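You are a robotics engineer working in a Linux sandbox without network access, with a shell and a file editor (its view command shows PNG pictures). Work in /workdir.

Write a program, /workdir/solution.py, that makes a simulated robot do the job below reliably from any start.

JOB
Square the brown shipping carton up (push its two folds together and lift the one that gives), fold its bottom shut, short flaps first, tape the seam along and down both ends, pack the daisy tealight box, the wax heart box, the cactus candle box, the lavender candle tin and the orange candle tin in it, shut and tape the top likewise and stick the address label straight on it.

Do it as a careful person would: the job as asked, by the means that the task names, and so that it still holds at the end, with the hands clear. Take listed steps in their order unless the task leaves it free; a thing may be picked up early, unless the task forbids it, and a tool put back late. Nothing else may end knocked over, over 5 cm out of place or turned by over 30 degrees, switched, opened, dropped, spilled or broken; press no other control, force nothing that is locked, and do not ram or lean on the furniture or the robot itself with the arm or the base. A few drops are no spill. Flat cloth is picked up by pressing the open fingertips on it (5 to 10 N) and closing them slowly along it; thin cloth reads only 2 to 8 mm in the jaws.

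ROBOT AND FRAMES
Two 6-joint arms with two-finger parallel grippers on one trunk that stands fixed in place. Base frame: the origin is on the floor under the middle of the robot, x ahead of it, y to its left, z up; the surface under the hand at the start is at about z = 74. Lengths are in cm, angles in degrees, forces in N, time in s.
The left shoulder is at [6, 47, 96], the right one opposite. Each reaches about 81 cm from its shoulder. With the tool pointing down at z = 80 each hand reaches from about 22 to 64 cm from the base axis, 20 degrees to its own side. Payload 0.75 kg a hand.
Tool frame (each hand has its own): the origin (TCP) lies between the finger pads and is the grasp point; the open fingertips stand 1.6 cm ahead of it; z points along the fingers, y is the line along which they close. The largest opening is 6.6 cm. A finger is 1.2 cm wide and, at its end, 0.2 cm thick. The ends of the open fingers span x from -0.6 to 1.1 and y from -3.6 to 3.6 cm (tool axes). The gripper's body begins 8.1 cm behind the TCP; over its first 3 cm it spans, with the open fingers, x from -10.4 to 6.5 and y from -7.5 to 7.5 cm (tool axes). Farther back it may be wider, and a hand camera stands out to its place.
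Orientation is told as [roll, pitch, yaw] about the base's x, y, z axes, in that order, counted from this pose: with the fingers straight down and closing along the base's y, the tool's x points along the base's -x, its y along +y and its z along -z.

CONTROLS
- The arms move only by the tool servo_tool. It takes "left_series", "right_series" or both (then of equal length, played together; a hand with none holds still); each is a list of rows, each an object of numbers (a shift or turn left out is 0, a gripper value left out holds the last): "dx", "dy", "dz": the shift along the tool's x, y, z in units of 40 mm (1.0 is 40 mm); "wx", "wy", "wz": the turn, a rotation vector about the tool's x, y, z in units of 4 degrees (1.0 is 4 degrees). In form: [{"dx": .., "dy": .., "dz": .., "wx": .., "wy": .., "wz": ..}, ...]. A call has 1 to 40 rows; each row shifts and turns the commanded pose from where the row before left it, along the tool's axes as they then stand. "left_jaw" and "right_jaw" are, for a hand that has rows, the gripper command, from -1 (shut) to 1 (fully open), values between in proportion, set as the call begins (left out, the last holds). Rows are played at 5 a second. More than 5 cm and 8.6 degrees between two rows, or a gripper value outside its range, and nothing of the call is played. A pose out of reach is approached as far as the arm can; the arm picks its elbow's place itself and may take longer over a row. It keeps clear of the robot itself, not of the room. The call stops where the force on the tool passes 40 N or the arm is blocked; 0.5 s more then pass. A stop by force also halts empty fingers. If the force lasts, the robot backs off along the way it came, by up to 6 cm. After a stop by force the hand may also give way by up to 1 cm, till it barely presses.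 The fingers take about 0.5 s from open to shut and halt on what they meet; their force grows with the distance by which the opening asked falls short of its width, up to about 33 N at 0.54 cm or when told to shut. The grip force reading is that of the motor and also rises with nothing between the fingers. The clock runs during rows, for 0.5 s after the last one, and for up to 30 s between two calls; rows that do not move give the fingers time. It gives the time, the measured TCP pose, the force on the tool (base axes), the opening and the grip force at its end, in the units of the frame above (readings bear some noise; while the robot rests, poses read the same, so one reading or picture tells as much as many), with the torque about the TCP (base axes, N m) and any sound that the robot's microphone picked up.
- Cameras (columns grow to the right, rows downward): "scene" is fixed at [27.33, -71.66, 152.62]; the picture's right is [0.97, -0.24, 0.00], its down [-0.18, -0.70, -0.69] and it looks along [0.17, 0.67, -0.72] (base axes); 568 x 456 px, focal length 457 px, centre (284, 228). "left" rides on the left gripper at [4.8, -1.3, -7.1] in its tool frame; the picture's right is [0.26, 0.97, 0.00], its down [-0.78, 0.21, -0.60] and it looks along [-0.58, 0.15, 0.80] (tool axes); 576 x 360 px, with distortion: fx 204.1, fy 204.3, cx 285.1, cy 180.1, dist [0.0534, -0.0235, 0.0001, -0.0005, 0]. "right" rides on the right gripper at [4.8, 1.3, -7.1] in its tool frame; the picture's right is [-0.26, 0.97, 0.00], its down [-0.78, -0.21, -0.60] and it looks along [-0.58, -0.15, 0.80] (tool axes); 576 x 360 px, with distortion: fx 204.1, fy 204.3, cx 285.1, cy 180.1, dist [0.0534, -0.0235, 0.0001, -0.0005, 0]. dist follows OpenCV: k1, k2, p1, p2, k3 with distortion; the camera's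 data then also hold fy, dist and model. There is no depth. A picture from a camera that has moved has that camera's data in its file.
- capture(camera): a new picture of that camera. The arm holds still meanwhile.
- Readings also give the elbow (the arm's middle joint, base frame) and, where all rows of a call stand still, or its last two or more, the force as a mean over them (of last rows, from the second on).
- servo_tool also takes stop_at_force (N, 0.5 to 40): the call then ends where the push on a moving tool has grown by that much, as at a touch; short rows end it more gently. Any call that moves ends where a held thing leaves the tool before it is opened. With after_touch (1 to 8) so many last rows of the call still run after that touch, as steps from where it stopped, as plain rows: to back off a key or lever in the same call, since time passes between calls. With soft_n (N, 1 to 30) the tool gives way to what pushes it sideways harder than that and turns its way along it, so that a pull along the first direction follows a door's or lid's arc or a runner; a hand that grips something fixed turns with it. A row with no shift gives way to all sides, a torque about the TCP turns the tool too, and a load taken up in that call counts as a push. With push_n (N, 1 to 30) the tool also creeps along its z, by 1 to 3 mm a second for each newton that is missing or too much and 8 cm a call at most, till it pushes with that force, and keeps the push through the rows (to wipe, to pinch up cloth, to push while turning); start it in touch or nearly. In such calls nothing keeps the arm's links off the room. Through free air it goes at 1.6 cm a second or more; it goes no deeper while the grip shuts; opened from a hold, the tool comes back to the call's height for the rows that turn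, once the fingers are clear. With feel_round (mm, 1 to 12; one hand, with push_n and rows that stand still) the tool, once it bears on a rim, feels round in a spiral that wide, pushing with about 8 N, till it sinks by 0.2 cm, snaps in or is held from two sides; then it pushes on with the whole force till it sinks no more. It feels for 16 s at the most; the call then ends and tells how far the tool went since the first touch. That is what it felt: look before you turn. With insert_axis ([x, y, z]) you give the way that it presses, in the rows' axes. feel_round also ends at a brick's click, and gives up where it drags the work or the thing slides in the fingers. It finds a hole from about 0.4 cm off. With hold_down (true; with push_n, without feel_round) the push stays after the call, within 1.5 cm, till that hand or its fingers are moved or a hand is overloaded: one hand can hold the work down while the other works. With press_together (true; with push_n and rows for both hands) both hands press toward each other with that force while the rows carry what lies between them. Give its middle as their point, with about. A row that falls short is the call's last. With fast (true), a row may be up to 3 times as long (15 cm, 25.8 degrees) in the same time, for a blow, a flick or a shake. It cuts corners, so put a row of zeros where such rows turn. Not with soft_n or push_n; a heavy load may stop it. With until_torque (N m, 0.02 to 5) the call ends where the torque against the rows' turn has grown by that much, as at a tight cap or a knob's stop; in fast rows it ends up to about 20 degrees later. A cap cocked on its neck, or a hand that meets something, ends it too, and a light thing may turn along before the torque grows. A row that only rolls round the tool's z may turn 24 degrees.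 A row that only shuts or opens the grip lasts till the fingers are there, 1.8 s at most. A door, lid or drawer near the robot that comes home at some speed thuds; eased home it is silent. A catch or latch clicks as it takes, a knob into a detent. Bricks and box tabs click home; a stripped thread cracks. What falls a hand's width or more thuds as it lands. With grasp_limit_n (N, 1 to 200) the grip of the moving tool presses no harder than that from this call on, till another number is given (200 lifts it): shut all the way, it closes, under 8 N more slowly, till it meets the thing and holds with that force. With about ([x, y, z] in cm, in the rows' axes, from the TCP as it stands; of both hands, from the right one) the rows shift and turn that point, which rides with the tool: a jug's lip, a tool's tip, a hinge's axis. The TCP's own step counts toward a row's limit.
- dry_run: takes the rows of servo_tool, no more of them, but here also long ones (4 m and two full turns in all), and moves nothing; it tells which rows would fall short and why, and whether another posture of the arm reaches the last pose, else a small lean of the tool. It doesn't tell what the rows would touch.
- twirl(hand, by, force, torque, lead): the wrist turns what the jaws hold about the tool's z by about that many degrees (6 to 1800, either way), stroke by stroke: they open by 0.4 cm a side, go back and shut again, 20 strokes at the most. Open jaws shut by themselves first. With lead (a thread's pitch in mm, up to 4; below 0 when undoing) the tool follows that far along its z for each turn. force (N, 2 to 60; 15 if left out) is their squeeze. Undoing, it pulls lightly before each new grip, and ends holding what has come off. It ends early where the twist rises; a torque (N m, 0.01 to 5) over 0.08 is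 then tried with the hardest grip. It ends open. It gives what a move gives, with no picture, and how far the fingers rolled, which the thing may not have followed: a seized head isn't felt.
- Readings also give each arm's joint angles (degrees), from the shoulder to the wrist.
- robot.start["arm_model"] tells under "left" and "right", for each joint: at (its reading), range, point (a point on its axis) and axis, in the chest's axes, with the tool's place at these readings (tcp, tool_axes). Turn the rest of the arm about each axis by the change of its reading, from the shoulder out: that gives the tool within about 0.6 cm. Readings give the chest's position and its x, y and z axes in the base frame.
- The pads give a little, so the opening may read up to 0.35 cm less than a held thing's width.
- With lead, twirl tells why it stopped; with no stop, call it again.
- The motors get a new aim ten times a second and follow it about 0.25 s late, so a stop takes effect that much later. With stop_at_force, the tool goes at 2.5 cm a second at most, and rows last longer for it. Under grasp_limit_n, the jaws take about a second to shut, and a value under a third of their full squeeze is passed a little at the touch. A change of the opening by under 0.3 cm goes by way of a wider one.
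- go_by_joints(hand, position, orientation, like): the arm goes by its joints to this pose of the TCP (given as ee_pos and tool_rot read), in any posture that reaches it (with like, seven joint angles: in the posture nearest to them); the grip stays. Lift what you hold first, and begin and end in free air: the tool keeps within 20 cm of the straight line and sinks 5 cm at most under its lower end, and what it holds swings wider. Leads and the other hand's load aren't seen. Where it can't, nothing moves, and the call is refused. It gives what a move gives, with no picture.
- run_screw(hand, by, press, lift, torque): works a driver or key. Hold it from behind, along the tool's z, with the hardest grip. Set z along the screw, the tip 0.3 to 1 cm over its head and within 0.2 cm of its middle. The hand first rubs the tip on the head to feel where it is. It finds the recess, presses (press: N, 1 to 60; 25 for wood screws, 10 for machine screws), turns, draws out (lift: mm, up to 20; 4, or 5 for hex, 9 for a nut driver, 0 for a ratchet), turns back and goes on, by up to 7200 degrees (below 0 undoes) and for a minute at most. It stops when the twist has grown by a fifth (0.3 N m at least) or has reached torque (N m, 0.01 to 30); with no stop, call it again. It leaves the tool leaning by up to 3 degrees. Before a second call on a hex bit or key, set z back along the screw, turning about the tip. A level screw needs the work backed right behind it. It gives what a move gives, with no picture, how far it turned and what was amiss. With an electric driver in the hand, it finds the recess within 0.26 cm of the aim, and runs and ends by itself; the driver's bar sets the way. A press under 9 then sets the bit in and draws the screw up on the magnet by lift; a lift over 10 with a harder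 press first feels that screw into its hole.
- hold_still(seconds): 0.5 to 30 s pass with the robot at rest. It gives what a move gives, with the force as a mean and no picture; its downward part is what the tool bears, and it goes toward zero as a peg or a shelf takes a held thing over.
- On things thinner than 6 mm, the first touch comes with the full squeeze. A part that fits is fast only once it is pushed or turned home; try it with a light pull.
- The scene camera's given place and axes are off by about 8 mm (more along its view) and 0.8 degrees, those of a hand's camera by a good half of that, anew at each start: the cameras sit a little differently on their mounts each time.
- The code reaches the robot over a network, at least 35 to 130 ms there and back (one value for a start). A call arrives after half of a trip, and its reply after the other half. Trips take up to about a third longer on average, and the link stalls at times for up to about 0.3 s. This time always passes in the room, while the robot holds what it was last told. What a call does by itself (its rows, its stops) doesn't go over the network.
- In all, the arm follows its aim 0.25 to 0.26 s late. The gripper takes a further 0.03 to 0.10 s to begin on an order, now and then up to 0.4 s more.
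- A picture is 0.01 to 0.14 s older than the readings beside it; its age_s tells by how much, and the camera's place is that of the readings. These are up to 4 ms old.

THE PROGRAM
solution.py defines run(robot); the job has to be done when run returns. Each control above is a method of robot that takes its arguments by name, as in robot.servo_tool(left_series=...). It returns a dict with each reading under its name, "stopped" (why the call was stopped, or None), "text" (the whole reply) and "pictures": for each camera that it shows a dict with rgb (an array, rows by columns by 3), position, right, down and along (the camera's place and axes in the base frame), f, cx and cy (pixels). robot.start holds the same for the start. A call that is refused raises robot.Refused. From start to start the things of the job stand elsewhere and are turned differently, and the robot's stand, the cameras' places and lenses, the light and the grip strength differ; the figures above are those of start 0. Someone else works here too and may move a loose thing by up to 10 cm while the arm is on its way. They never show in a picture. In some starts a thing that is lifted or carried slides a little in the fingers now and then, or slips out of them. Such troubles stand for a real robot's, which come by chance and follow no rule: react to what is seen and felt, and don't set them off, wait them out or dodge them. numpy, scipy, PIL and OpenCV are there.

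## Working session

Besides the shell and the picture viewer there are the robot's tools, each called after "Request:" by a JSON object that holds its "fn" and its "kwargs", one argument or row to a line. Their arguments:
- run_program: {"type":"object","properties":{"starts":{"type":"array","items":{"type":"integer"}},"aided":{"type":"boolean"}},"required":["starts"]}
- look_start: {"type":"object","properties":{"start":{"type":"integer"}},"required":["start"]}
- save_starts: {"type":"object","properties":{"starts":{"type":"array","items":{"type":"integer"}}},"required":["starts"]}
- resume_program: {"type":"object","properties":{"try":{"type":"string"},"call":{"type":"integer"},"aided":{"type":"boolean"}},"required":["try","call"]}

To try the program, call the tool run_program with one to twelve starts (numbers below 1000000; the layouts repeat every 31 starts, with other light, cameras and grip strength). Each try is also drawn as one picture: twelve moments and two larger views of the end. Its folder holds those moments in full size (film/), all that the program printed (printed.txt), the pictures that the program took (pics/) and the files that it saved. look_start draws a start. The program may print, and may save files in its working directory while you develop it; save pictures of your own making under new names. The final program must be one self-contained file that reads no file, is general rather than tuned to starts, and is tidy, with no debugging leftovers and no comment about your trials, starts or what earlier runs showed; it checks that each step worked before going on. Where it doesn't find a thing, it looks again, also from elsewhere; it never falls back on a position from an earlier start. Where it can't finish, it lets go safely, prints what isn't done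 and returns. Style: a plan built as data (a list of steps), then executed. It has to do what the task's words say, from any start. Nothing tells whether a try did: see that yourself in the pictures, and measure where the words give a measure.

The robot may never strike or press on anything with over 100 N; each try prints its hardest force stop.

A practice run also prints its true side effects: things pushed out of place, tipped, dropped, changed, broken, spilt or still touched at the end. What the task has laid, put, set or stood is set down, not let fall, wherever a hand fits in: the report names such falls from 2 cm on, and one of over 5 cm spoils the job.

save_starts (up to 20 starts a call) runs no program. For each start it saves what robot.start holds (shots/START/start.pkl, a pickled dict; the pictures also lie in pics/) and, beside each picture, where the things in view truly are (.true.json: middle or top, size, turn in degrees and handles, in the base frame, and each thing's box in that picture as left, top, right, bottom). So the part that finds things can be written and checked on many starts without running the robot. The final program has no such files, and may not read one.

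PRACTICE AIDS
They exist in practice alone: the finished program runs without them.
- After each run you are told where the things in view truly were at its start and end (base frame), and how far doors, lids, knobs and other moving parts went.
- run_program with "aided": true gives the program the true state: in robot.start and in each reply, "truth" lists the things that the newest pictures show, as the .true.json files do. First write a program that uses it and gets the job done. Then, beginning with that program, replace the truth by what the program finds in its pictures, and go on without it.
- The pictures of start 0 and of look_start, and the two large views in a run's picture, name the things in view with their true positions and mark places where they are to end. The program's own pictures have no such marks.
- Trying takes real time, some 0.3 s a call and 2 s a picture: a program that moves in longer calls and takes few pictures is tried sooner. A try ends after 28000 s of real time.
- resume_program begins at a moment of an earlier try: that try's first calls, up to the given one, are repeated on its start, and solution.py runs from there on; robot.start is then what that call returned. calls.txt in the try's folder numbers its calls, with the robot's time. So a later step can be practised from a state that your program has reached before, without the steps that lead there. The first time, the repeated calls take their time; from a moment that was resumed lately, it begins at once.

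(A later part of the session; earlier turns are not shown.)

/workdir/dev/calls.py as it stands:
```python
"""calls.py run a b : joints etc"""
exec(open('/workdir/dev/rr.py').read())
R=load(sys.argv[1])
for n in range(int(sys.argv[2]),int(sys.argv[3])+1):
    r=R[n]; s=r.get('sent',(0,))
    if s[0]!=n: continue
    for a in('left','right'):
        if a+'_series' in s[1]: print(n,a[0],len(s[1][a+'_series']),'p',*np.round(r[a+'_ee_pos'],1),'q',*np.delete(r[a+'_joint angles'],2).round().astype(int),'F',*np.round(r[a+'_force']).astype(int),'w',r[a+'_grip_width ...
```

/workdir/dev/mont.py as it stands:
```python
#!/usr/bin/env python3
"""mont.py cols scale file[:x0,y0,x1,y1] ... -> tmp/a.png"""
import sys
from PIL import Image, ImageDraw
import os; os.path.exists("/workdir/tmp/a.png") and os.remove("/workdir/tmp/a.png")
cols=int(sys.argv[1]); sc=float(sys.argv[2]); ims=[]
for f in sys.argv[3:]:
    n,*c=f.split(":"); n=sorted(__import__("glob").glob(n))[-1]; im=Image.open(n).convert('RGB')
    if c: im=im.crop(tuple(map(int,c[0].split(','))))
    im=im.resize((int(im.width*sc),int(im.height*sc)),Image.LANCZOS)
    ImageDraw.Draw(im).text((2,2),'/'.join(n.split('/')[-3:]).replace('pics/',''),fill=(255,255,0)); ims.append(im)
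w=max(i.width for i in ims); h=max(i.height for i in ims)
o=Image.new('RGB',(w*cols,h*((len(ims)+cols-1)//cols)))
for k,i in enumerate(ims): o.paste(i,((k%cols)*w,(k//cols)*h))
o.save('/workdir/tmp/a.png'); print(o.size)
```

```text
truly, at the start (base frame, cm): brown shipping carton middle [39.0, -11.0, 74.2], turned -71.0 degrees; daisy tealight box middle [39.6, 19.9, 75.2], turned 103.0 degrees; brown shipping carton inside top [34.8, -12.5, 82.8], turned -71.0 degrees; wax heart box middle [64.1, 24.5, 75.3], turned -168.0 degrees; cactus candle box middle [31.3, 8.8, 76.0], turned 102.0 degrees; lavender candle tin middle [40.7, 8.5, 75.9], turned -141.0 degrees; orange candle tin middle [31.2, 24.5, 75.9], turned 17.0 degrees; address label middle [51.4, 13.1, 81.5], turned -97.0 degrees; brown shipping carton left bottom flap middle [29.3, -10.6, 74.9], turned to 0.0 degrees (shut 90.0, open 0.0); brown shipping carton left wall middle [37.8, -7.7, 74.9], turned to 2.0 degrees (shut 90.0, open 0.0); brown shipping carton front bottom flap middle [30.1, -14.1, 74.2], turned to 0.0 degrees (shut 90.0, open 0.0); brown shipping carton left top flap middle [46.3, -4.7, 74.9], turned to 0.0 degrees (shut 90.0, open 0.0); brown shipping carton front top flap middle [47.8, -7.9, 74.2], turned to 0.0 degrees (shut 90.0, open 0.0); brown shipping carton back bottom flap middle [35.7, -30.1, 75.2], turned to 0.0 degrees (shut 90.0, open 0.0); brown shipping carton back wall middle [44.6, -27.1, 75.2], turned to 178.0 degrees (shut 90.0, open 0.0); brown shipping carton back top flap middle [53.4, -24.0, 75.2], turned to 0.0 degrees (shut 90.0, open 0.0)
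truly, at the end (base frame, cm): brown shipping carton middle [46.7, -11.1, 79.2], turned -49.0 degrees; address label middle [36.0, -18.2, 84.5], turned -139.0 degrees; brown shipping carton right top flap middle [45.3, -22.8, 83.9], turned to 90.0 degrees (shut 90.0, open 0.0); brown shipping carton back top flap middle [36.9, -19.8, 84.3], turned to 90.3 degrees (shut 90.0, open 0.0); red tape gun middle [46.3, -48.3, 76.9], turned 8.0 degrees; brown shipping carton back wall middle [33.7, -22.6, 79.2], turned to 90.4 degrees (shut 90.0, open 0.0); brown shipping carton right wall middle [48.2, -26.1, 79.2], turned to 89.6 degrees (shut 90.0, open 0.0); brown shipping carton front top flap middle [43.4, -14.0, 84.3], turned to 90.2 degrees (shut 90.0, open 0.0); brown shipping carton left top flap middle [35.0, -10.9, 83.9], turned to 90.0 degrees (shut 90.0, open 0.0)
truly, parts that move: brown shipping carton left bottom flap turns from 90 (shut) to 0 (open) degrees: 0 at the start, 0 to 150 on the way, 89.7 at the end; brown shipping carton left wall turns from 90 (shut) to 0 (open) degrees: 2 at the start, 2 to 135 on the way, 89.6 at the end; brown shipping carton front bottom flap turns from 90 (shut) to 0 (open) degrees: 0 at the start, 0 to 90.4 on the way, 90 at the end; brown shipping carton left top flap turns from 90 (shut) to 0 (open) degrees: 0 at the start, 0 to 141.5 on the way, 90 at the end; brown shipping carton front top flap turns from 90 (shut) to 0 (open) degrees: 0 at the start, -83 to 90.3 on the way, 90.2 at the end; brown shipping carton back bottom flap turns from 90 (shut) to 0 (open) degrees: 0 at the start, 0 to 90.3 on the way, 90 at the end; brown shipping carton back wall turns from 90 (shut) to 0 (open) degrees: 178 at the start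, 45 to 178 on the way, 90.4 at the end; brown shipping carton back top flap turns from 90 (shut) to 0 (open) degrees: 0 at the start, -90.5 to 90.3 on the way, 90.3 at the end

start 183: the program ran to its end; ended at 1462 s after 739 calls; force stops 0; side effects: none; picture: runs/102_start183/film.png
truly, at the start (base frame, cm): brown shipping carton middle [48.3, -14.2, 74.2], turned -92.0 degrees; daisy tealight box middle [40.3, 17.0, 75.2], turned -87.0 degrees; brown shipping carton inside top [43.8, -14.0, 82.8], turned -92.0 degrees; wax heart box middle [31.8, 16.5, 75.3], turned -87.0 degrees; cactus candle box middle [32.3, 5.5, 76.0], turned -87.0 degrees; lavender candle tin middle [45.0, 4.8, 75.9], turned 164.0 degrees; orange candle tin middle [50.7, 22.6, 75.9], turned 128.0 degrees; address label middle [55.8, 8.0, 81.5], turned -90.0 degrees; brown shipping carton front bottom flap middle [38.9, -13.8, 74.2], turned to 0.0 degrees (shut 90.0, open 0.0); brown shipping carton left bottom flap middle [39.4, -10.3, 74.9], turned to 0.0 degrees (shut 90.0, open 0.0); brown shipping carton left wall middle [48.4, -10.6, 74.9], turned to 2.0 degrees (shut 90.0, open 0.0); brown shipping carton back bottom flap middle [38.3, -30.8, 75.2], turned to 0.0 degrees (shut 90.0, open 0.0); brown shipping carton back wall middle [47.6, -31.1, 75.2], turned to 178.0 degrees (shut 90.0, open 0.0); brown shipping carton right bottom flap middle [38.5, -34.3, 74.5], turned to -0.0 degrees (shut 90.0, open 0.0); brown shipping carton left top flap middle [57.4, -11.0, 74.9], turned to 0.0 degrees (shut 90.0, open 0.0); brown shipping carton front top flap middle [57.6, -14.5, 74.2], turned to 0.0 degrees (shut 90.0, open 0.0)
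truly, at the end (base frame, cm): brown shipping carton middle [46.6, -11.5, 79.2], turned -48.0 degrees; address label middle [36.3, -18.6, 84.5], turned -136.0 degrees; brown shipping carton back top flap middle [36.9, -20.2, 84.3], turned to 90.2 degrees (shut 90.0, open 0.0); brown shipping carton left top flap middle [34.8, -11.5, 83.9], turned to 90.0 degrees (shut 90.0, open 0.0); brown shipping carton back wall middle [33.7, -23.1, 79.2], turned to 89.7 degrees (shut 90.0, open 0.0); brown shipping carton front top flap middle [43.4, -14.4, 84.3], turned to 90.2 degrees (shut 90.0, open 0.0); brown shipping carton left wall middle [31.9, -8.3, 79.2], turned to 90.3 degrees (shut 90.0, open 0.0); brown shipping carton right top flap middle [45.5, -23.1, 83.9], turned to 90.0 degrees (shut 90.0, open 0.0); brown shipping carton right wall middle [48.4, -26.3, 79.2], turned to 90.3 degrees (shut 90.0, open 0.0)
truly, parts that move: brown shipping carton front bottom flap turns from 90 (shut) to 0 (open) degrees: 0 at the start, -1.5 to 90.4 on the way, 90 at the end; brown shipping carton left bottom flap turns from 90 (shut) to 0 (open) degrees: 0 at the start, 0 to 146.5 on the way, 89.7 at the end; brown shipping carton left wall turns from 90 (shut) to 0 (open) degrees: 2 at the start, 2 to 135 on the way, 90.3 at the end; brown shipping carton back bottom flap turns from 90 (shut) to 0 (open) degrees: 0 at the start, -1.4 to 90.4 on the way, 90 at the end; brown shipping carton back wall turns from 90 (shut) to 0 (open) degrees: 178 at the start, 45 to 178 on the way, 89.7 at the end; brown shipping carton right bottom flap turns from 90 (shut) to 0 (open) degrees: -0 at the start, -0 to 150.7 on the way, 89.8 at the end; brown shipping carton left top flap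 turns from 90 (shut) to 0 (open) degrees: 0 at the start, 0 to 141.4 on the way, 90 at the end; brown shipping carton front top flap turns from 90 (shut) to 0 (open) degrees: 0 at the start, -84.2 to 90.3 on the way, 90.2 at the end

start 184: the program ran to its end; ended at 533 s after 259 calls; force stops 0; side effects: none; picture: runs/102_start184/film.png
truly, at the start (base frame, cm): brown shipping carton middle [43.7, -13.8, 74.2], turned -73.0 degrees; daisy tealight box middle [51.2, 17.9, 75.2], turned 176.0 degrees; brown shipping carton inside top [39.4, -15.1, 82.8], turned -73.0 degrees; wax heart box middle [36.0, 11.6, 75.3], turned -28.0 degrees; cactus candle box middle [45.5, 9.3, 76.0], turned -84.0 degrees; lavender candle tin middle [53.4, 9.1, 75.9], turned 93.0 degrees; orange candle tin middle [64.3, 19.6, 75.9], turned -35.0 degrees; address label middle [62.9, 6.9, 81.5], turned -96.0 degrees; brown shipping carton left bottom flap middle [34.0, -13.1, 74.9], turned to 0.0 degrees (shut 90.0, open 0.0); brown shipping carton front bottom flap middle [34.7, -16.6, 74.2], turned to 0.0 degrees (shut 90.0, open 0.0); brown shipping carton left wall middle [42.6, -10.5, 74.9], turned to 2.0 degrees (shut 90.0, open 0.0); brown shipping carton back bottom flap middle [39.7, -32.8, 75.2], turned to 0.0 degrees (shut 90.0, open 0.0); brown shipping carton back wall middle [48.7, -30.0, 75.2], turned to 178.0 degrees (shut 90.0, open 0.0); brown shipping carton left top flap middle [51.2, -7.8, 74.9], turned to 0.0 degrees (shut 90.0, open 0.0); brown shipping carton front top flap middle [52.6, -11.0, 74.2], turned to 0.0 degrees (shut 90.0, open 0.0); brown shipping carton right bottom flap middle [41.2, -36.1, 74.5], turned to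 -0.0 degrees (shut 90.0, open 0.0)
truly, at the end (base frame, cm): brown shipping carton middle [33.4, -23.0, 87.6], turned -46.0 degrees; daisy tealight box middle [51.2, 17.9, 75.2], turned 176.0 degrees; wax heart box middle [34.0, 18.0, 75.3], turned -60.0 degrees; cactus candle box middle [45.5, 9.3, 76.0], turned -84.0 degrees; lavender candle tin middle [53.4, 9.1, 75.9], turned 93.0 degrees; orange candle tin middle [64.3, 19.6, 75.9], turned -35.0 degrees; address label middle [62.9, 6.9, 81.5], turned -96.0 degrees; brown shipping carton front bottom flap middle [35.9, -20.6, 95.3], turned to 53.5 degrees (shut 90.0, open 0.0); brown shipping carton left bottom flap middle [34.3, -11.7, 92.3], turned to 90.5 degrees (shut 90.0, open 0.0); label feeder middle [65.4, 6.6, 77.7], turned -96.0 degrees; brown shipping carton back bottom flap middle [43.8, -13.8, 95.3], turned to 53.5 degrees (shut 90.0, open 0.0); brown shipping carton right bottom flap middle [45.4, -22.8, 92.3], turned to 89.9 degrees (shut 90.0, open 0.0); brown shipping carton left wall middle [31.4, -8.4, 87.6], turned to 87.7 degrees (shut 90.0, open 0.0); brown shipping carton right wall middle [48.3, -26.0, 87.6], turned to 87.7 degrees (shut 90.0, open 0.0); brown shipping carton back wall middle [46.3, -11.4, 87.6], turned to 92.3 degrees (shut 90.0, open 0.0); brown shipping carton front top flap middle [33.5, -22.9, 78.3], turned to 1.4 degrees (shut 90.0, open 0.0)
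truly, parts that move: brown shipping carton left bottom flap turns from 90 (shut) to 0 (open) degrees: 0 at the start, 0 to 150.1 on the way, 90.5 at the end; brown shipping carton front bottom flap turns from 90 (shut) to 0 (open) degrees: 0 at the start, -1.5 to 90.5 on the way, 53.5 at the end; brown shipping carton left wall turns from 90 (shut) to 0 (open) degrees: 2 at the start, 2 to 135 on the way, 87.7 at the end; brown shipping carton back bottom flap turns from 90 (shut) to 0 (open) degrees: 0 at the start, -1.5 to 90.5 on the way, 53.5 at the end; brown shipping carton back wall turns from 90 (shut) to 0 (open) degrees: 178 at the start, 45 to 178 on the way, 92.3 at the end; brown shipping carton left top flap turns from 90 (shut) to 0 (open) degrees: 0 at the start, 0 to 0 on the way, 0 at the end; brown shipping carton front top flap turns from 90 (shut) to 0 (open) degrees: 0 at the start, -0.8 to 8.3 on the way, 1.4 at the end; brown shipping carton right bottom flap turns from 90 (shut) to 0 (open) degrees: -0 at the start, -0 to 149.6 on the way, 89.9 at the end
```

```bash
cd /workdir && dev/tr 102 | cut -c1-220 | head -80
```

```text
#### runs/102_start171
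  [520 t=1075.0 step 21:]  TEXT 564 ['heard: snap, rip']
  [520 t=1075.0 step 21:]  TEXT 566 ['heard: snap, rip']
FINISHED
wall 1335 cpu 74
#### runs/102_start172
FINISHED
wall 1450 cpu 76
#### runs/102_start174
  [50 t=118.8 step 2:] #56 !!TROUBLE the lavender candle tin has been moved make_room/shift_good/pick_up/confirm d=[-0.2 -0.4 0] dyaw=0 tilt 0 lW 2 B:0,0,0,0 T:0,?,0,?
  [495 t=990.7 step 17:] #521 !!TROUBLE a move ended early: stopped in row 6 (right hand): the held thing left the tool; the commanded pose is now the measured one pack/pick_up/move/stroke/play d=[-0.4 -0.4 -0] dyaw=-1 t
  [620 t=1229.5 step 21:]  TEXT 662 ['heard: snap, rip']
FINISHED
wall 1454 cpu 82
#### runs/102_start175
FINISHED
wall 1435 cpu 75
#### runs/102_start177
FINISHED
wall 1367 cpu 78
#### runs/102_start178
  [159 t=362.7 step 8:] #186 !!TROUBLE the tape does not take on the end wall tape_seam d=[1 0.2 0] dyaw=-2 tilt 90 lW 89 B:89,92,53,53 T:0,?,?,?
  [645 t=1257.0 step 21:]  TEXT 685 ['heard: snap, rip']
FINISHED
wall 1519 cpu 79
#### runs/102_start179
  [316 t=673.6 step 14:] #324 !!TROUBLE the wax heart box has been moved pack/hand_over/shift_good/pick_up/confirm d=[0.4 -0.3 -0] dyaw=0 tilt 90 lW 89 rW 89 B:?,?,?,? T:0,0,-48,-51
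  [569 t=1139.8 step 21:]  TEXT 611 ['heard: snap, rip, snap, rip']
FINISHED
wall 1415 cpu 72
#### runs/102_start180
  [266 t=580.4 step 13:] #276 !!TROUBLE the hand has missed the daisy tealight box pack/hand_over/shift_good/pick_up d=[-0 0.7 -0] dyaw=-2 tilt 90 lW 88 rW 88 B:90,?,?,? T:0,0,?,-51
  [438 t=882.9 step 16:] #464 !!TROUBLE a move ended early: stopped in row 6 (right hand): the held thing left the tool; the commanded pose is now the measured one pack/pick_up/move/stroke/play d=[-0 0.7 -0] dyaw=-1 tilt
FINISHED
wall 1454 cpu 81
#### runs/102_start181
  [560 t=1201.8 step 21:]  TEXT 581 ['heard: snap, rip']
  [560 t=1201.8 step 21:]  TEXT 599 ['heard: snap, rip']
  [605 t=1297.3 step 22:] #607 !!TROUBLE a move ended early: stopped in row 40 (right hand): the held thing left the tool; the commanded pose is now the measured one return_gun/put_back/travel/play d=[-0.2 0.6 -0] dyaw=0
FINISHED
wall 1553 cpu 77
#### runs/102_start182
  [564 t=1128.3 step 21:]  TEXT 604 ['heard: snap, rip, snap, rip']
FINISHED
wall 1429 cpu 73
#### runs/102_start183
  [592 t=1177.0 step 21:]  TEXT 633 ['heard: snap, rip']
  [638 t=1270.2 step 22:] #640 !!TROUBLE a move ended early: stopped in row 39 (right hand): the held thing left the tool; the commanded pose is now the measured one return_gun/put_back/travel/play d=[-0 -0.1 -0] dyaw=0 
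FINISHED
wall 1545 cpu 82
#### runs/102_start184
  [128 t=300.7 step 8:] #141 !!TROUBLE a move ended early: stopped in row 1 (right hand): the held thing left the tool; the commanded pose is now the measured one tape_seam/take_gun/set_jaws/play d=[0.9 -0.1 0] dyaw=0 ti
  [178 t=383.1 step 8:] #186 !!TROUBLE the hand has missed the tape gun's handle tape_seam/take_gun d=[0.7 0.2 0.2] dyaw=1 tilt 90 B:90,91,90,90 T:?,?,4,-2
  [224 t=462.9 step 8:] #239 !!TROUBLE the tape gun has slid in the fingers tape_seam/bring_gun_up/gun_in_hand/check_hang d=[0.8 -0.1 0] dyaw=1 tilt 90 lW 88 B:90,90,90,90 T:0,?,?,?
FAILED tape the bottom
wall 501 cpu 32
```

```bash
cd /workdir && cat src/h_tape.py
```

```text
# ---------------------------------------------------------------------------------------------------------------------
# Taping
# ---------------------------------------------------------------------------------------------------------------------

ROLLER, ROLLER_RADIUS = vec(23.55, -3.35, 0), 1.1
GUN_WEIGHT, GUN_MIDDLE = 2.8, vec(11.5, 1.5, 0)
GUN_BALLS = np.array([(x, 0, 0, 1.7) for x in (-4.5, -2, 0.5, 3, 5.5)]
                     + [(13.2 + 3 * cos(angle), 2.55 + 3 * sin(angle), 0, 3.2) for angle in range(0, 360, 45)]
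                     + [(x, y, 1.6 * side, 1.4) for side in SIDES for x, y in (ROLLER[:2], (21.5, -1.8), (19, -1.5))])
GUN_HANG = Pose((4.7, -0.1, -0.95), axes_along(vec(sin(51), 0, -cos(51)), -Y))  # sunk until its handle meets the hand
HANDLE_TIP = lattice((5, 6), (-0.4, 0.4), (1.7,))  # which the hand's camera then sees above the fingers
GRIP_STIFFNESS = 0.7  # N m per degree

GUN_CANT = 3.5  # sideways, so that the push on the roller keeps the handle against the hand
GUN_DRIFT = (-0.6, -1.5, -1.9)  # how far beside the seam the roller is aimed for that: first end, top, second end

# The tape's way. For each point: x and z on the carton, the way that the surface faces there, the gun's lean, and the
# forces that press the roller on and pull it along.
BEFORE_THE_FIRST_END = (-END - 2.5, 2.2, -90, -55)
ON_THE_FIRST_END = (-END, 0.4, -90, -58, 4, 0)
UP_THE_FIRST_END = [(-END, 2.2, -90, -63, 5, 2), (-END, 3.7, -90, -63, 5, 2)]
ROUND_THE_FIRST_END = [(-END, 4.2, -90, -60, 3.5, 2), (-END - 0.4, 5, -90, -56, 0, 2),
                       (-END - 0.2, 7.4, -90, -48, 0, 2), (-11, TOP + 1.2, 0, -32, 0, 2.5)]
ON_THE_SEAM = (-11.3, TOP, 0, -22, 8, 2)
ALONG_THE_SEAM = [(x, TOP, 0, -15, 9, 0.7) for x in (-8.6, -5.3, -2, 1.2, 4.4, 7.6, 10.6)]
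ROUND_THE_SECOND_END = [(11.2, TOP, 0, 0, 6, 0.7), (11.6, TOP, 0, 30, 3, 0.7), (END + 0.3, TOP, 45, 44, 0, 1),
                        (END + 0.4, 4, 90, 57, 0, 0), (END + 0.3, 2.6, 90, 66, 0, 0)]
ON_THE_SECOND_END = (END, 2.6, 90, 66, 5, 0)
DOWN_THE_SECOND_END = (END, 1.6, 90, 65, 6.5, 0.7)
FARTHEST_POINTS = (*UP_THE_FIRST_END, ON_THE_SECOND_END, DOWN_THE_SECOND_END)
CUTTING_LEANS = (-40, -48, -52, -56, -60)

# Where the tape does not take: how much harder to press, how far to the side and, on the first end, how much higher.
SECOND_TRIES = ((1.5, 0, 0.4), (2, -1.3, 0.4), (2, 1.3, 0.4), (3, -0.7, 1.6), (4, 0.7, 1.6))


def roller_at(carton, grip, x, z, facing, lean, push=0.0, pull=0.0):
    """The waypoint at which the gun's roller bears on the carton."""
    outward, onward = carton.R @ turn(Y, facing)[:, 2], carton.R @ turn(Y, facing)[:, 0]
    axes = carton.R @ turn(Y, lean) @ turn(X, -GUN_CANT) @ np.c_[-Z, -X, Y]
    gun = Pose(carton(x, np.interp(facing, (-90, 0, 90), GUN_DRIFT), z) + ROLLER_RADIUS * outward - axes @ ROLLER, axes)
    tool, force = gun @ grip, pull * onward - push * outward
    moment = np.cross(gun(ROLLER) - tool.p, force) / 100
    return Press(Pose(tool.p, turn(axes[:, 2], moment @ axes[:, 2] / GRIP_STIFFNESS) @ tool.R), force + GUN_WEIGHT * Z,
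                 moment + np.cross(gun(GUN_MIDDLE) - tool.p, GUN_WEIGHT * Z) / 100)


def way_to_handle(gun, tilt, swing):
    """Tool poses from above the lying gun down to its handle. Going up, they tilt so that the gun stays about level."""
    return [gun.pose @ Pose((4.5, 0, height - 0.7), turn(Z, swing) @ turn(Y, -tilt - 1.7 * height) @ turn(X, 180))
            for height in (10, 4, 0)]


def check_hang(job, view):
    if view.votes(GUN_RED, job.body.tool(job.right)(GUN_HANG.local(HANDLE_TIP))).mean() < 0.2:
        raise Trouble("the tape gun has slid in the fingers")


def take_gun(job):
    body, right, gun = job.body, job.right, job.gun

    def merit(slant):
        places, attitudes = map(np.array, zip(*((pose.p, pose.R) for pose in way_to_handle(gun, *slant))))
        ease = body.ease(right, places, attitudes, job.obstacles(gun, TABLE_TOP), 5)[0]
        return min(ease.min(), 0.8) + min(slant[0] / 50, slant[0] / 15 - 0.4) - abs(slant[1]) / 25

    slant = max(lattice(range(-10, 36, 5), range(-15, 16, 5)), key=merit)
    log('   gun tilt', slant, round(merit(slant) - slant[0] / 50 + abs(slant[1]) / 25, 1))
    hover_over(job, right, gun, way_to_handle(gun, *slant)[0], 5)
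    above, near, grasp = way = way_to_handle(gun, *slant)
    body.settle(right, near)
    job.confirm(gun, right)
    body.settle(right, grasp, 0.3)
    body.set_jaws(right, 0, 0.6)
    if not 1.7 < body.width(right) < 2.7:
        body.set_jaws(right, 5)
        raise Trouble("the hand has missed the tape gun's handle")
    job.held[right] = gun
    if gun not in job.homes:
        job.homes[gun], job.gun_home = way, gun.pose
    right.load = np.c_[GUN_HANG.local(GUN_BALLS[:, :3]), GUN_BALLS[:, 3]]
    body.move(right, near, above)
    dbg(job, ('hang',), False)
    for limit in (14, 200):  # a light grip lets the gun sink until its handle rests against the hand
        body.set_jaws(right, 0, 1, grasp_limit_n=limit)
        dbg(job, ('hang',), False)
    right.opening = body.width(right)
    body.anchor(right)
    check_hang(job, *job.look(right, scene=False))


def gun_in_hand(job, views):
    """The tool's pose on the gun, as the pictures show it."""
    tool = job.body.tool(job.right)

    def grip(x):
        return GUN_HANG @ Pose(x[:3], from_rotvec(x[3:]))

    def model(x):
        return [(placed(blocks, tool @ grip(x).inverse()), paint) for blocks, paint in job.gun.parts]

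    check_hang(job, views[-1])
    views = [view.past(job.carton.blocks()) for view in views]
    x = refine(views, model, (0.4, 0.1, 0.4, 1, 5, 1), (3, 2, 1.2, 0.6, 0.4))[0]
    log('   in hand', x)
    if abs(x[4]) > 9:
        raise Trouble("the tape gun sits askew in the hand")
    return grip(x)


def bring_gun_up(job):
    """Bring the gun before the carton's first end; returns the tool's pose on it."""
    body, right = job.body, job.right
    body.travel(right, roller_at(job.carton.pose, GUN_HANG, *BEFORE_THE_FIRST_END).pose, job.obstacles())
    views = job.look(job.left, right)
    job.carton = find_carton(views, job.carton) or job.carton
    grip = gun_in_hand(job, views)
    if min(right.comfort_at(roller_at(job.carton.pose, grip, *point).pose) for point in FARTHEST_POINTS) < 0:
        raise Trouble("the carton has turned too far for the tape gun to reach both its ends")
    return grip


class Strip:
    """A strip of tape that is being laid. Tape that comes off the roll is heard to rip, about every 2.6 cm."""

    def __init__(self, job, grip):
        self.job, self.grip, self.point = job, grip, BEFORE_THE_FIRST_END
        self.harder = self.aside = 0.0
        self.sounds = ""

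    def guide(self, *points):
        seam = self.job.carton.pose @ Pose(self.aside * Y)
        way = [roller_at(seam, self.grip, *point) for point in points]
        self.job.body.move(self.job.right, *way, speed=3, turn_rate=15)
        self.sounds += self.job.body.heard
        dbg(self.job, ('tape', self.grip, (*points[-1], self.aside)), False)

    def roll(self, *points):
        """Tells whether tape has come off the roll on the way. It may part only at the very ends of the strip."""
        body, right, roller = self.job.body, self.job.right, self.grip.local(ROLLER)
        self.guide(*((*place, push + self.harder * (push > 3), pull) for *place, push, pull in points))
        if "snap" in body.heard and points[-1][1] > 2.5:
            raise Trouble("the tape has parted")
        if np.linalg.norm(body.tool(right)(roller) - right.pose(roller)) > 3.2:
            raise Trouble("the tape gun has not followed the carton")
        self.point = points[-1]
        return "rip" in body.heard

    def dab(self, x, z, facing, lean, push, pull):
        """Lift the roller, which lets it swing back to the seam, and set it down again."""
        lifted = (x + 1.4 * sin(facing), z + cos(facing), facing, lean, 0, pull)
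        return self.roll(lifted, (x, z, facing, lean, push, pull))

    def stick(self, point):
        """Roll to a point, and try again near it if the tape does not take. Tells whether it took."""
        if self.roll(point):
            return True
        (x, z, facing, *rest), pressed, aimed = point, self.harder, self.aside
        for harder, aside, higher in SECOND_TRIES:
            self.harder, self.aside = harder, aimed + aside
            if self.dab(x, z + higher * (facing < 0), facing, *rest):
                return True
        self.harder, self.aside = pressed, aimed
        return False

    def run(self, points):
        if not all(map(self.stick, points)):
            raise Trouble("the tape does not take on the seam")

    def cut(self):
        """Tip the gun back until its blade parts the tape."""
        x, z, facing, *_ = self.point
        for push, lean in itertools.product((4.5, 7), CUTTING_LEANS):
            if self.sounds.endswith("snap"):
                return
            self.guide((x, z, facing, facing + lean, push + self.harder / 2, 1))

    def finish(self):
        """Cut the tape, if the gun has got to the second end, and lift the gun clear; elsewhere that tears the tape."""
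        body, (x, z, facing, *_) = self.job.body, self.point
        if body.width(self.job.right) < 1:
            return
        if facing > 0:
            self.cut()
        elif x < 1 - END:
            x, facing = -END, -90
        out = x + 2 * sin(facing)
        way = [(out, z + 0.5 + 2 * cos(facing), facing, np.interp(facing, (-90, 0, 90), (-55, -15, 38))),
               (out, 9 + 7 * cos(facing), facing, 20 * sin(facing))]
        body.move(self.job.right, *(roller_at(self.job.carton.pose, self.grip, *point) for point in way))
        body.anchor(self.job.right)


def hold_beside_seam(job):
    """Shift the left hand out of the gun's way, to hold the carton down beside the seam."""
    body, left, pose = job.body, job.left, job.carton.pose
    gun_lane = Block(pose @ Pose((10, 6, 30)), (40, 10, 24))
    spot = pose(4, -6.3, TOP)
    ease, q = body.ease(left, touching(spot + 1.5 * Z, Z, ATTITUDES), ATTITUDES, job.obstacles() + [gun_lane], SHUT)
    axes = ATTITUDES[(np.minimum(ease, 1) - np.abs(q - left.q).max(1) / 150).argmax()]
    log('   beside', ease.max().round(1), angle_between(axes, left.pose.R).round())
    body.move(left, left.pose.shifted(2.5 * Z))
    body.anchor(left)
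    body.set_jaws(left, SHUT)
    body.settle(left, touch(spot + 1.5 * Z, Z, axes).pose, 0.4)
    body.move(left, touch(spot, Z, axes), touch(spot, Z, axes, 13), speed=2)


def tape_seam(job):
    """One strip of tape: up the first end, along the seam, down the second end, and cut."""
    take_gun(job)
    strip = Strip(job, bring_gun_up(job))
    try:
        job.body.settle(job.right, roller_at(job.carton.pose, strip.grip, -END - 1.5, *ON_THE_FIRST_END[1:4]).pose, 0.3)
        dbg(job, ('tape', strip.grip, 'ready'))
        if not strip.stick(ON_THE_FIRST_END):
            raise Trouble("the tape does not take on the end wall")
        for point in UP_THE_FIRST_END:
            strip.roll(point)
        strip.roll(*ROUND_THE_FIRST_END)
        strip.harder = 0
        strip.stick(ON_THE_SEAM)
        strip.run(ALONG_THE_SEAM[:3])
        hold_beside_seam(job)
        strip.run(ALONG_THE_SEAM[3:])
        strip.roll(*ROUND_THE_SECOND_END)
        strip.harder = 0
        strip.stick(ON_THE_SECOND_END)
        if not strip.roll(DOWN_THE_SECOND_END):
            strip.dab(*DOWN_THE_SECOND_END)
        dbg(job, 'far wall')
    finally:
        strip.finish()
        job.body.move(job.left, job.left.pose.shifted(8 * Z))
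        job.body.anchor(job.left)


def put_back(job, arm):
    """Set what a hand holds down where it was picked up."""
    way = job.homes[job.held[arm]]
    job.body.travel(arm, way[0], job.obstacles())
    job.body.move(arm, *way[1:], speed=4)
    release(job, arm, *way[-2::-1])


def return_gun(job):
    """Lay the gun down where it lay at first, also if it has been lost on the way."""
    for _ in range(3):
        if job.right in job.held:
            put_back(job, job.right)
        job.find(job.gun, job.look(job.right))
        astray = job.gun_home.inverse() @ job.gun.pose
        log('   astray', (astray(GUN_MIDDLE) - GUN_MIDDLE).round(1), round(astray.yaw))
        if np.linalg.norm(astray(GUN_MIDDLE) - GUN_MIDDLE) < 3.3 and abs(astray.yaw) < 24:
            return
        take_gun(job)
    raise Trouble("the tape gun does not stay in its place")


TAPE_ENDS = [(lattice((side * END,), (0,), (3.8, 3, 2.2, 1.4)), side * X) for side in SIDES]  # points and normal
TAPE_SEAM = [(lattice(side * np.linspace(1, 11, 6), (0,), (TOP,)), Z) for side in SIDES]


def taped(views, carton, points, normal):
    """For points on the line of the seam, whether some view shows another colour there than on either side."""
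    strips = carton(points[:, None] + np.outer((-1.2, 0, 1.2, -5, -4, 4, 5), Y))
    contrast = np.zeros(len(points))
    for view in views:
        if unit(carton.local(view.pose.p) - points.mean(0)) @ normal > 0.2:
            pixels = view.project(strips)
            colours = sample(view.saturation, pixels, 0) * np.exp(2j * np.radians(sample(view.hue, pixels, 0)))
            apart = np.abs(colours[:, :3].mean(1, keepdims=True) - colours[:, 3:]).min(1)
            contrast = np.maximum(contrast, apart * ~sample(view.hidden, pixels, 0, 1).any(1))
    log('   taped', contrast) if contrast.min() < 0.06 < contrast.max() * 2 else None
    return contrast > 0.04


def check_tape(job):
    """See that the tape lies along the seam and down both ends."""
    job.carton, views = replace(job.carton, upper=CLOSED), []
    for aside in (0, 0.6, -0.6):
        views += job.survey_carton()
        pose = job.carton.pose
        for arm in job.body.arms:
            job.face(arm, pose(-arm.sign * END, 0, 3), 14, side=2 * pose.R @ vec(-arm.sign, aside, 1))
        views += job.look(*job.body.arms, scene=False)
        if all(taped(views, pose, *line).mean() > 0.7 for line in TAPE_ENDS + TAPE_SEAM):
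            job.carton = replace(job.carton, upper=CLOSED, taped=True)
            return
    raise Trouble("the tape does not lie all along the seam and down both ends")
```

```bash
cd /workdir && dev/sp 102_start184 128 262 | cut -c1-260 | head -150
```

```text
#128 straddled d=[0.8 0.1 0] dyaw=0 tilt 90 lW 89 B:?,94,90,90 T:0,?,8,-4 lag [0.4 -0 0.2] [0 0 0]
 state d=[0.8 0.1 0] dyaw=0 tilt 90 lW 89 B:?,94,90,90 T:0,?,8,-4
== mark 128 t=300.7 cpu=17 next 8: tape the bottom
 gun tilt [25 0] 0.7
 find tape g [45.6 -66.2] 31 [0.11 0.08 0.5] 0.91 0.83
#139 hang [8.4 -1.2 -5.9] [0 -9 -0] 24.1
#141 !!TROUBLE a move ended early: stopped in row 1 (right hand): the held thing left the tool; the commanded pose is now the measured one tape_seam/t
 carton 0 [40.1 -17.6] 132 0 [90 90 54 52] 0.05 0.82
 find tape g [44.8 -67.7] 31 [0.09 0.08 0.52] 0.93 1.0
 find label [63.3 6.3] -7 [0.05 0.04 0.47] 0.78 1.0
 find daisy [51.6 17.3] -5 [0.07 0.05 0.97] 0.92 1.0
 find wax he [34.3 17.4] 120 [0.08 0.11 2.24] 0.86 1.0
 find cactus [45.9 8.8] 5 [0.06 0.08 1.41] 0.83 0.85
 find lavend [53.8 8.5] 0 [0.04 0.05 0] 0.89 1.0
 find orange [65 18.9] 0 [0.06 0.04 0] 0.88 1.0
 carton 0 [40.1 -17.5] 133 0 [90 90 52 52] 0.05 0.88
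 flaps [1.5 0.9] [-36, -36, -36, -36] [0, 0, 0, 0]
 carton 0 [40.2 -17.5] 132 0 [90 90 52 53] 0.06 0.92
#170 long before 6: 50 d=[0.6 -0.2 0] dyaw=1 tilt 90 lW 88 rW 88 B:90,90,54,54 T:?,?,2,-0 lag [-0.7 -0.4 -0.4] [0.2 -0.1 -0.5]
#173 long shut d=[0.6 -0.3 0] dyaw=1 tilt 90 lW 88 rW 88 B:?,90,90,90 T:?,-0,0,1 lag [-0.2 -0.1 0.3] [0.2 -0.2 0.1]
 straddle 0.6 58.0
#178 straddled d=[0.7 0.2 0.2] dyaw=1 tilt 90 lW 88 rW 88 B:?,91,90,90 T:?,?,4,-2 lag [0.4 -0 0.2] [0 0 0]
 state d=[0.7 0.2 0.2] dyaw=1 tilt 90 lW 88 rW 88 B:?,91,90,90 T:?,?,4,-2
== mark 178 t=383.1 cpu=21 next 8: tape the bottom
 gun tilt [20 0] 0.8
 find tape g [44.8 -68.1] 30 [0.1 0.07 0.47] 0.91 0.83
#186 !!TROUBLE the hand has missed the tape gun's handle tape_seam/take_gun d=[0.7 0.2 0.2] dyaw=1 tilt 90 B:90,91,90,90 T:?,?,4,-2
 carton 0 [40 -17.6] 133 0 [90 90 54 53] 0.05 0.8
 find tape g [44.9 -67.7] 31 [0.09 0.08 0.44] 1.0 1.0
 find label [63.3 6.3] -7 [0.05 0.04 0.52] 0.78 1.0
 find daisy [51.6 17.3] -5 [0.07 0.05 0.96] 0.91 1.0
 find wax he [34.3 17.5] 120 [0.08 0.1 1.94] 0.83 1.0
 find cactus [45.9 8.8] 5 [0.06 0.07 1.43] 0.88 0.89
 find lavend [53.8 8.6] 0 [0.04 0.05 0] 0.88 1.0
 find orange [65 19] 0 [0.06 0.04 0] 0.88 1.0
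 carton 0 [40 -17.5] 134 0 [90 90 52 53] 0.05 0.86
 flaps [1.5 0.9] [-36, -36, -36, -36] [0, 0, 0, 0]
 carton 0 [40.1 -17.4] 132 0 [90 90 52 53] 0.06 0.9
#216 long before 6: 51 d=[0.7 -0.1 0] dyaw=0 tilt 90 lW 88 rW 88 B:90,90,54,57 T:?,?,2,-0 lag [-0.7 -0.3 -0.9] [0 0.1 -0.5]
#219 long shut d=[0.6 -0.2 0] dyaw=0 tilt 90 lW 88 rW 88 B:?,90,90,90 T:?,-0,2,-1 lag [-0.1 -0.1 0.3] [0 -0.1 0.1]
 straddle 0.6 58.0
#224 straddled d=[0.6 0.2 0] dyaw=0 tilt 90 lW 88 B:?,90,90,90 T:0,?,4,-3 lag [0.5 -0 0.2] [0 0 0]
 state d=[0.6 0.2 0] dyaw=0 tilt 90 lW 88 B:?,90,90,90 T:0,?,4,-3
== mark 224 t=462.9 cpu=27 next 8: tape the bottom
 gun tilt [20 0] 0.8
 find tape g [44.7 -68.1] 31 [0.09 0.07 0.42] 0.93 0.83
#231 hang [-1.2 0.4 -0.6] [0 -4 0] 14.1
#232 hang [-1.2 0.3 -0.5] [-0 -4 0] 13.4
#233 hang [-1.2 0.4 -0.6] [-0 -3 0] 32.0
 carton 0 [39.9 -18] 133 0 [90 90 90 90] 0.1 0.81
#239 !!TROUBLE the tape gun has slid in the fingers tape_seam/bring_gun_up/gun_in_hand/check_hang d=[0.8 -0.1 0] dyaw=1 tilt 90 lW 88 B:90,90,90,90 T:
 carton 0 [40 -17.7] 133 0 [90 90 55 52] 0.06 0.78
 find tape g [48.1 -65.6] 30 [0.09 0.08 0.55] 0.95 1.0
 find label [63.3 6.3] -7 [0.05 0.04 0.53] 0.79 1.0
 find daisy [51.6 17.3] -5 [0.07 0.05 0.98] 0.91 1.0
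 find wax he [34.4 17.5] 120 [0.07 0.09 1.84] 0.9 1.0
 find cactus [45.9 8.8] 4 [0.06 0.07 1.4] 0.86 0.89
 find lavend [53.8 8.6] 0 [0.04 0.05 0] 0.87 1.0
 find orange [65 19] 0 [0.06 0.04 0] 0.88 1.0
FAILED tape the bottom
wall 501 cpu 32
```

```bash
cd /workdir && cat src/j_plan.py; ls runs/102_start184 | grep -E 'c1[3-9]|c2' | tr '\n' ' '
```

```text
# ---------------------------------------------------------------------------------------------------------------------
# The plan
# ---------------------------------------------------------------------------------------------------------------------

@dataclass
class Step:
    what: str
    action: object
    arguments: tuple = ()
    back: int = 0  # how many of the steps before it have to be done again after a trouble
    needed: bool = True  # for the steps after it


def clear_hands(job):
    job.rest(job.left, job.right)


PLAN = [
    Step("calibrate the arms on the flat carton", learn_arms),
    Step("find the things on the table", survey_table),
    Step("make room for the carton", make_room),
    Step("lay the flat carton within reach", slide_flat_carton, back=1),
    Step("square the carton up", square_up, back=2),
    Step("stand the carton bottom up", stand_bottom_up, back=3),
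    Step("fold the bottom's short flaps", fold_short_flaps, (148,)),
    Step("fold the bottom's long flaps", fold_long_flaps),
    Step("tape the bottom", tape_seam, back=1),
    Step("put the tape gun back", return_gun, needed=False),
    Step("check the bottom's tape", check_tape, back=3),
    Step("turn the carton upright", turn_upright),
    Step("open the top wide", open_wide),
    Step("pack the daisy tealight box", pack, (0, Berth((1.5, -2.8), (2.8, -2.8), (9.5, -3), -90, (17,)))),
    Step("pack the wax heart box", pack, (1, Berth((-1.5, -2.8), (-2.8, -2.8), (-9.5, -3), -90, (17,)))),
    Step("pack the cactus candle box", pack, (2, Berth((-1.8, -4.4), (-1.8, -5.2), (-1.5, -5.2), -90, (18,)))),
    Step("pack the lavender candle tin", pack, (3, Berth((-1.9, 4.5), (-1.9, 5.1), (-1.6, 5.3), 90, (18,)))),
    Step("pack the orange candle tin", pack, (4, Berth((3.2, 0.7), (2.5, 0.7), (1.8, 0.8), 90, (7, 14)))),
    Step("bring the carton back to its working place", bring_to, (WORKING_PLACE,)),
    Step("fold the top's short flaps", fold_short_flaps, (141,)),
    Step("fold the top's long flaps", fold_long_flaps),
    Step("tape the top", tape_seam, back=1),
    Step("put the tape gun back", return_gun, needed=False),
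    Step("check the top's tape", check_tape, back=3),
    Step("take the address label", take_label),
    Step("lay the address label on the carton", lay_label, back=1),
    Step("press the address label on", press_label),
    Step("take the hands clear", clear_hands),
]


TRIES = 4
ESCAPES = unit(lattice((-1, 0, 1), (-1, 0, 1), (0.3, 1.2, 4)))


def part_hands(job):
    """If the carton is caught between the hands, ease them apart."""
    body = job.body
    if job.carton and not job.held and all(body.clearance(arm, arm.q[None], job.carton.blocks(), arm.opening)[0] < 1
                                           for arm in body.arms):
        apart = 2 * unit((job.left.pose.p - job.right.pose.p) * (1, 1, 0))
        body.together({arm: arm.pose.shifted(-arm.sign * apart) for arm in body.arms}, speed=1.5)


def back_off(job, arm):
    """Take a hand out into free air, each time in the direction that gains the most room."""
    body, obstacles = job.body, job.obstacles()
    for _ in range(5):
        if body.clearance(arm, arm.q[None], obstacles, arm.opening)[0] > 2:
            break
        q, stretch = arm.solve(arm.pose.p + ESCAPES[:, None] * vec(1.5, 3, 4.5)[:, None], arm.pose.R)
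        room = body.clearance(arm, q.reshape(-1, 6), obstacles, arm.opening).reshape(stretch.shape)
        beyond = (stretch > REACH - 0.1) | ((q < JOINT_LOW) | (q > JOINT_HIGH)).any(-1)
        merit = (np.minimum(room, 3) - 20 * beyond).mean(1) + ESCAPES[:, 2]
        body.move(arm, arm.pose.shifted(4.5 * ESCAPES[merit.argmax()]))
    body.anchor(arm)


def let_go(job, arm):
    """Set down what a hand holds, unless it has slipped out. The sticky label is kept."""
    thing = job.held.get(arm, job.label)
    if thing is job.label:
        return
    try:
        if job.body.width(arm) > 1:
            put_back(job, arm)
    finally:
        if job.body.width(arm) <= 1:
            thing.pose = level(*arm.pose.p[:2], TABLE + thing.height, thing.pose.yaw)
            release(job, arm, arm.pose)


def take_stock(job):
    if job.calibrated:
        job.survey_carton()
        survey_table(job)


def attempt(job, what, action, *arguments):
    """Tells whether an action has worked. A ValueError comes from a search that is left without any option."""
    try:
        action(job, *arguments)
    except (Trouble, job.body.robot.Refused, ValueError) as trouble:
        print(f"Could not {what}: {trouble}.")
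        dbg(job, ('trouble', trouble))
        return False
    return True


def recover(job):
    attempt(job, "let go of the carton", part_hands)
    job.carton = job.carton and job.carton.released()
    for action in (back_off, let_go):
        for arm in (job.right, job.left):
            attempt(job, f"free the {arm.name} hand", action, arm)
    attempt(job, "see how things stand", take_stock)


def execute(job, plan):
    """Carry out the steps; returns those that are not done."""
    index, troubles, left_out = 0, [0] * len(plan), []
    index = getattr(job, 'first', 0)  # dev
    while index < len(plan):
        step = plan[index]
        if attempt(job, step.what, step.action, *step.arguments):
            index += 1
            dbg(job, ('mark', index), False)
            continue
        recover(job)
        troubles[index] += 1
        if troubles[index] < TRIES:
            index -= step.back
        elif step.needed:
            break
        else:
            left_out.append(step)
            index += 1
    return left_out + plan[index:]


def run(robot):
    job = Job(robot)
    undone = execute(job, PLAN)
    if undone:
        for arm in list(job.held):
            attempt(job, f"set the {job.held[arm].name} down", put_back, arm)
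        attempt(job, "take the hands clear", clear_hands)
        print("Not done: " + "; ".join(step.what for step in undone) + ".")
    else:
        print("The carton is packed, taped and labelled.")
c130_r.json c130_r.png c134_r.json c134_r.png c141_s.json c141_s.png c148_s.json c148_s.png c149_l.json c149_l.png c150_r.json c150_r.png c152_s.json c152_s.png c153_r.json c153_r.png c155_s.json c155_s.png c157_l.json c157_l.png c159_l.json c159_l.png c162_s.json c162_s.png c163_l.json c163_l.png c164_r.json c164_r.png c167_s.json c167_s.png c168_l.json c168_l.png c169_r.json c169_r.png c173_s.json c173_s.png c178_s.json c178_s.png c180_r.json c180_r.png c182_r.json c182_r.png c186_s.json c186_s.png c194_s.json c194_s.png c195_l.json c195_l.png c196_r.json c196_r.png c198_s.json c198_s.png c199_r.json c199_r.png c201_s.json c201_s.png c203_l.json c203_l.png c205_l.json c205_l.png c208_s.json c208_s.png c209_l.json c209_l.png c210_r.json c210_r.png c213_s.json c213_s.png c214_l.json c214_l.png c215_r.json c215_r.png c219_s.json c219_s.png c224_s.json c224_s.png c226_r.json c226_r.png c228_r.json c228_r.png c234_r.json c234_r.png c236_s.json c236_s.png c237_l.json c237_l.png c238_r.json c238_r.png c239_s.json c239_s.png c248_s.json c248_s.png c249_l.json c249_l.png c250_r.json c250_r.png c252_s.json c252_s.png c253_r.json c253_r.png c255_s.json c255_s.png c257_l.json c257_l.png c259_l.json c259_l.png 
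```

```bash
cd /workdir && python3 dev/mont.py 2 1.3 runs/102_start184/c234_r.png runs/102_start184/c238_r.png runs/102_start184/c182_r.png runs/102_start184/c134_r.png; python3 dev/calls.py 102_start184 129 141 | cut -c1-220;  python3 dev/calls.py 102_start184 179 186 | cut -c1-220; python3 dev/calls.py 102_start184 225 239 | cut -c1-220
```

```text
(1496, 936)
129 r 31 p 50.3 -63.5 86.5 q -36 24 108 64 47 74 F -6 6 2 w 5.01
131 r 6 p 50.2 -63.6 80.3 q -33 31 106 52 40 82 F -8 4 3 w 5.01
132 r 1 p 50.2 -64.0 81.0 q -34 30 105 52 40 82 F 0 0 -5 w 5.01
133 r 1 p 50.3 -64.2 81.1 q -33 30 105 51 40 83 F -6 3 3 w 5.01
135 r 5 p 50.0 -63.7 76.1 q -31 36 103 43 36 90 F -7 4 4 w 5.01
136 r 1 p 50.3 -63.9 76.9 q -31 36 102 43 36 90 F 0 1 -5 w 5.01
137 r 1 p 50.1 -64.0 76.6 q -31 36 102 43 36 91 F 0 1 3 w 5.01
138 r 3 p 50.1 -63.9 76.6 q -31 36 102 43 36 90 F 0 -2 7 w 2.16
139 r 11 p 50.0 -63.8 86.9 q -37 24 108 62 48 75 F 7 -5 -4 w 0.0
140 r 5 p 50.0 -63.7 87.0 q -37 24 108 62 48 74 F -1 3 -1 w 0.0
179 r 31 p 49.6 -65.2 86.6 q -37 24 105 54 48 82 F -5 4 2 w 4.98
181 r 6 p 49.2 -65.6 80.5 q -34 31 103 43 42 90 F -8 3 3 w 4.98
183 r 4 p 49.0 -65.5 76.4 q -32 36 101 33 38 98 F -7 4 4 w 4.98
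184 r 3 p 49.0 -65.5 76.2 q -32 36 100 33 38 98 F -6 4 3 w 3.07
185 r 2 p 49.1 -65.5 76.2 q -32 36 100 33 38 98 F -7 5 2 w 4.97
225 r 31 p 49.8 -65.1 86.8 q -37 24 105 54 48 82 F -6 6 2 w 4.98
227 r 6 p 49.2 -65.8 80.6 q -34 31 103 43 42 90 F -6 3 2 w 4.98
229 r 4 p 49.2 -65.5 76.3 q -32 36 100 33 39 98 F -7 4 2 w 4.98
230 r 3 p 49.2 -65.6 76.2 q -32 37 100 33 39 99 F -7 5 3 w 2.19
231 r 12 p 48.7 -65.6 86.4 q -38 24 106 52 49 80 F 10 -5 -9 w 2.19
232 r 5 p 48.6 -65.6 86.4 q -38 24 106 52 49 80 F 8 -5 -8 w 2.19
233 r 5 p 48.6 -65.5 86.4 q -38 24 106 52 49 80 F 8 -7 -8 w 2.18
235 r 27 p 63.8 -41.7 98.2 q -13 55 39 67 97 -30 F -21 5 -5 w 2.16
```

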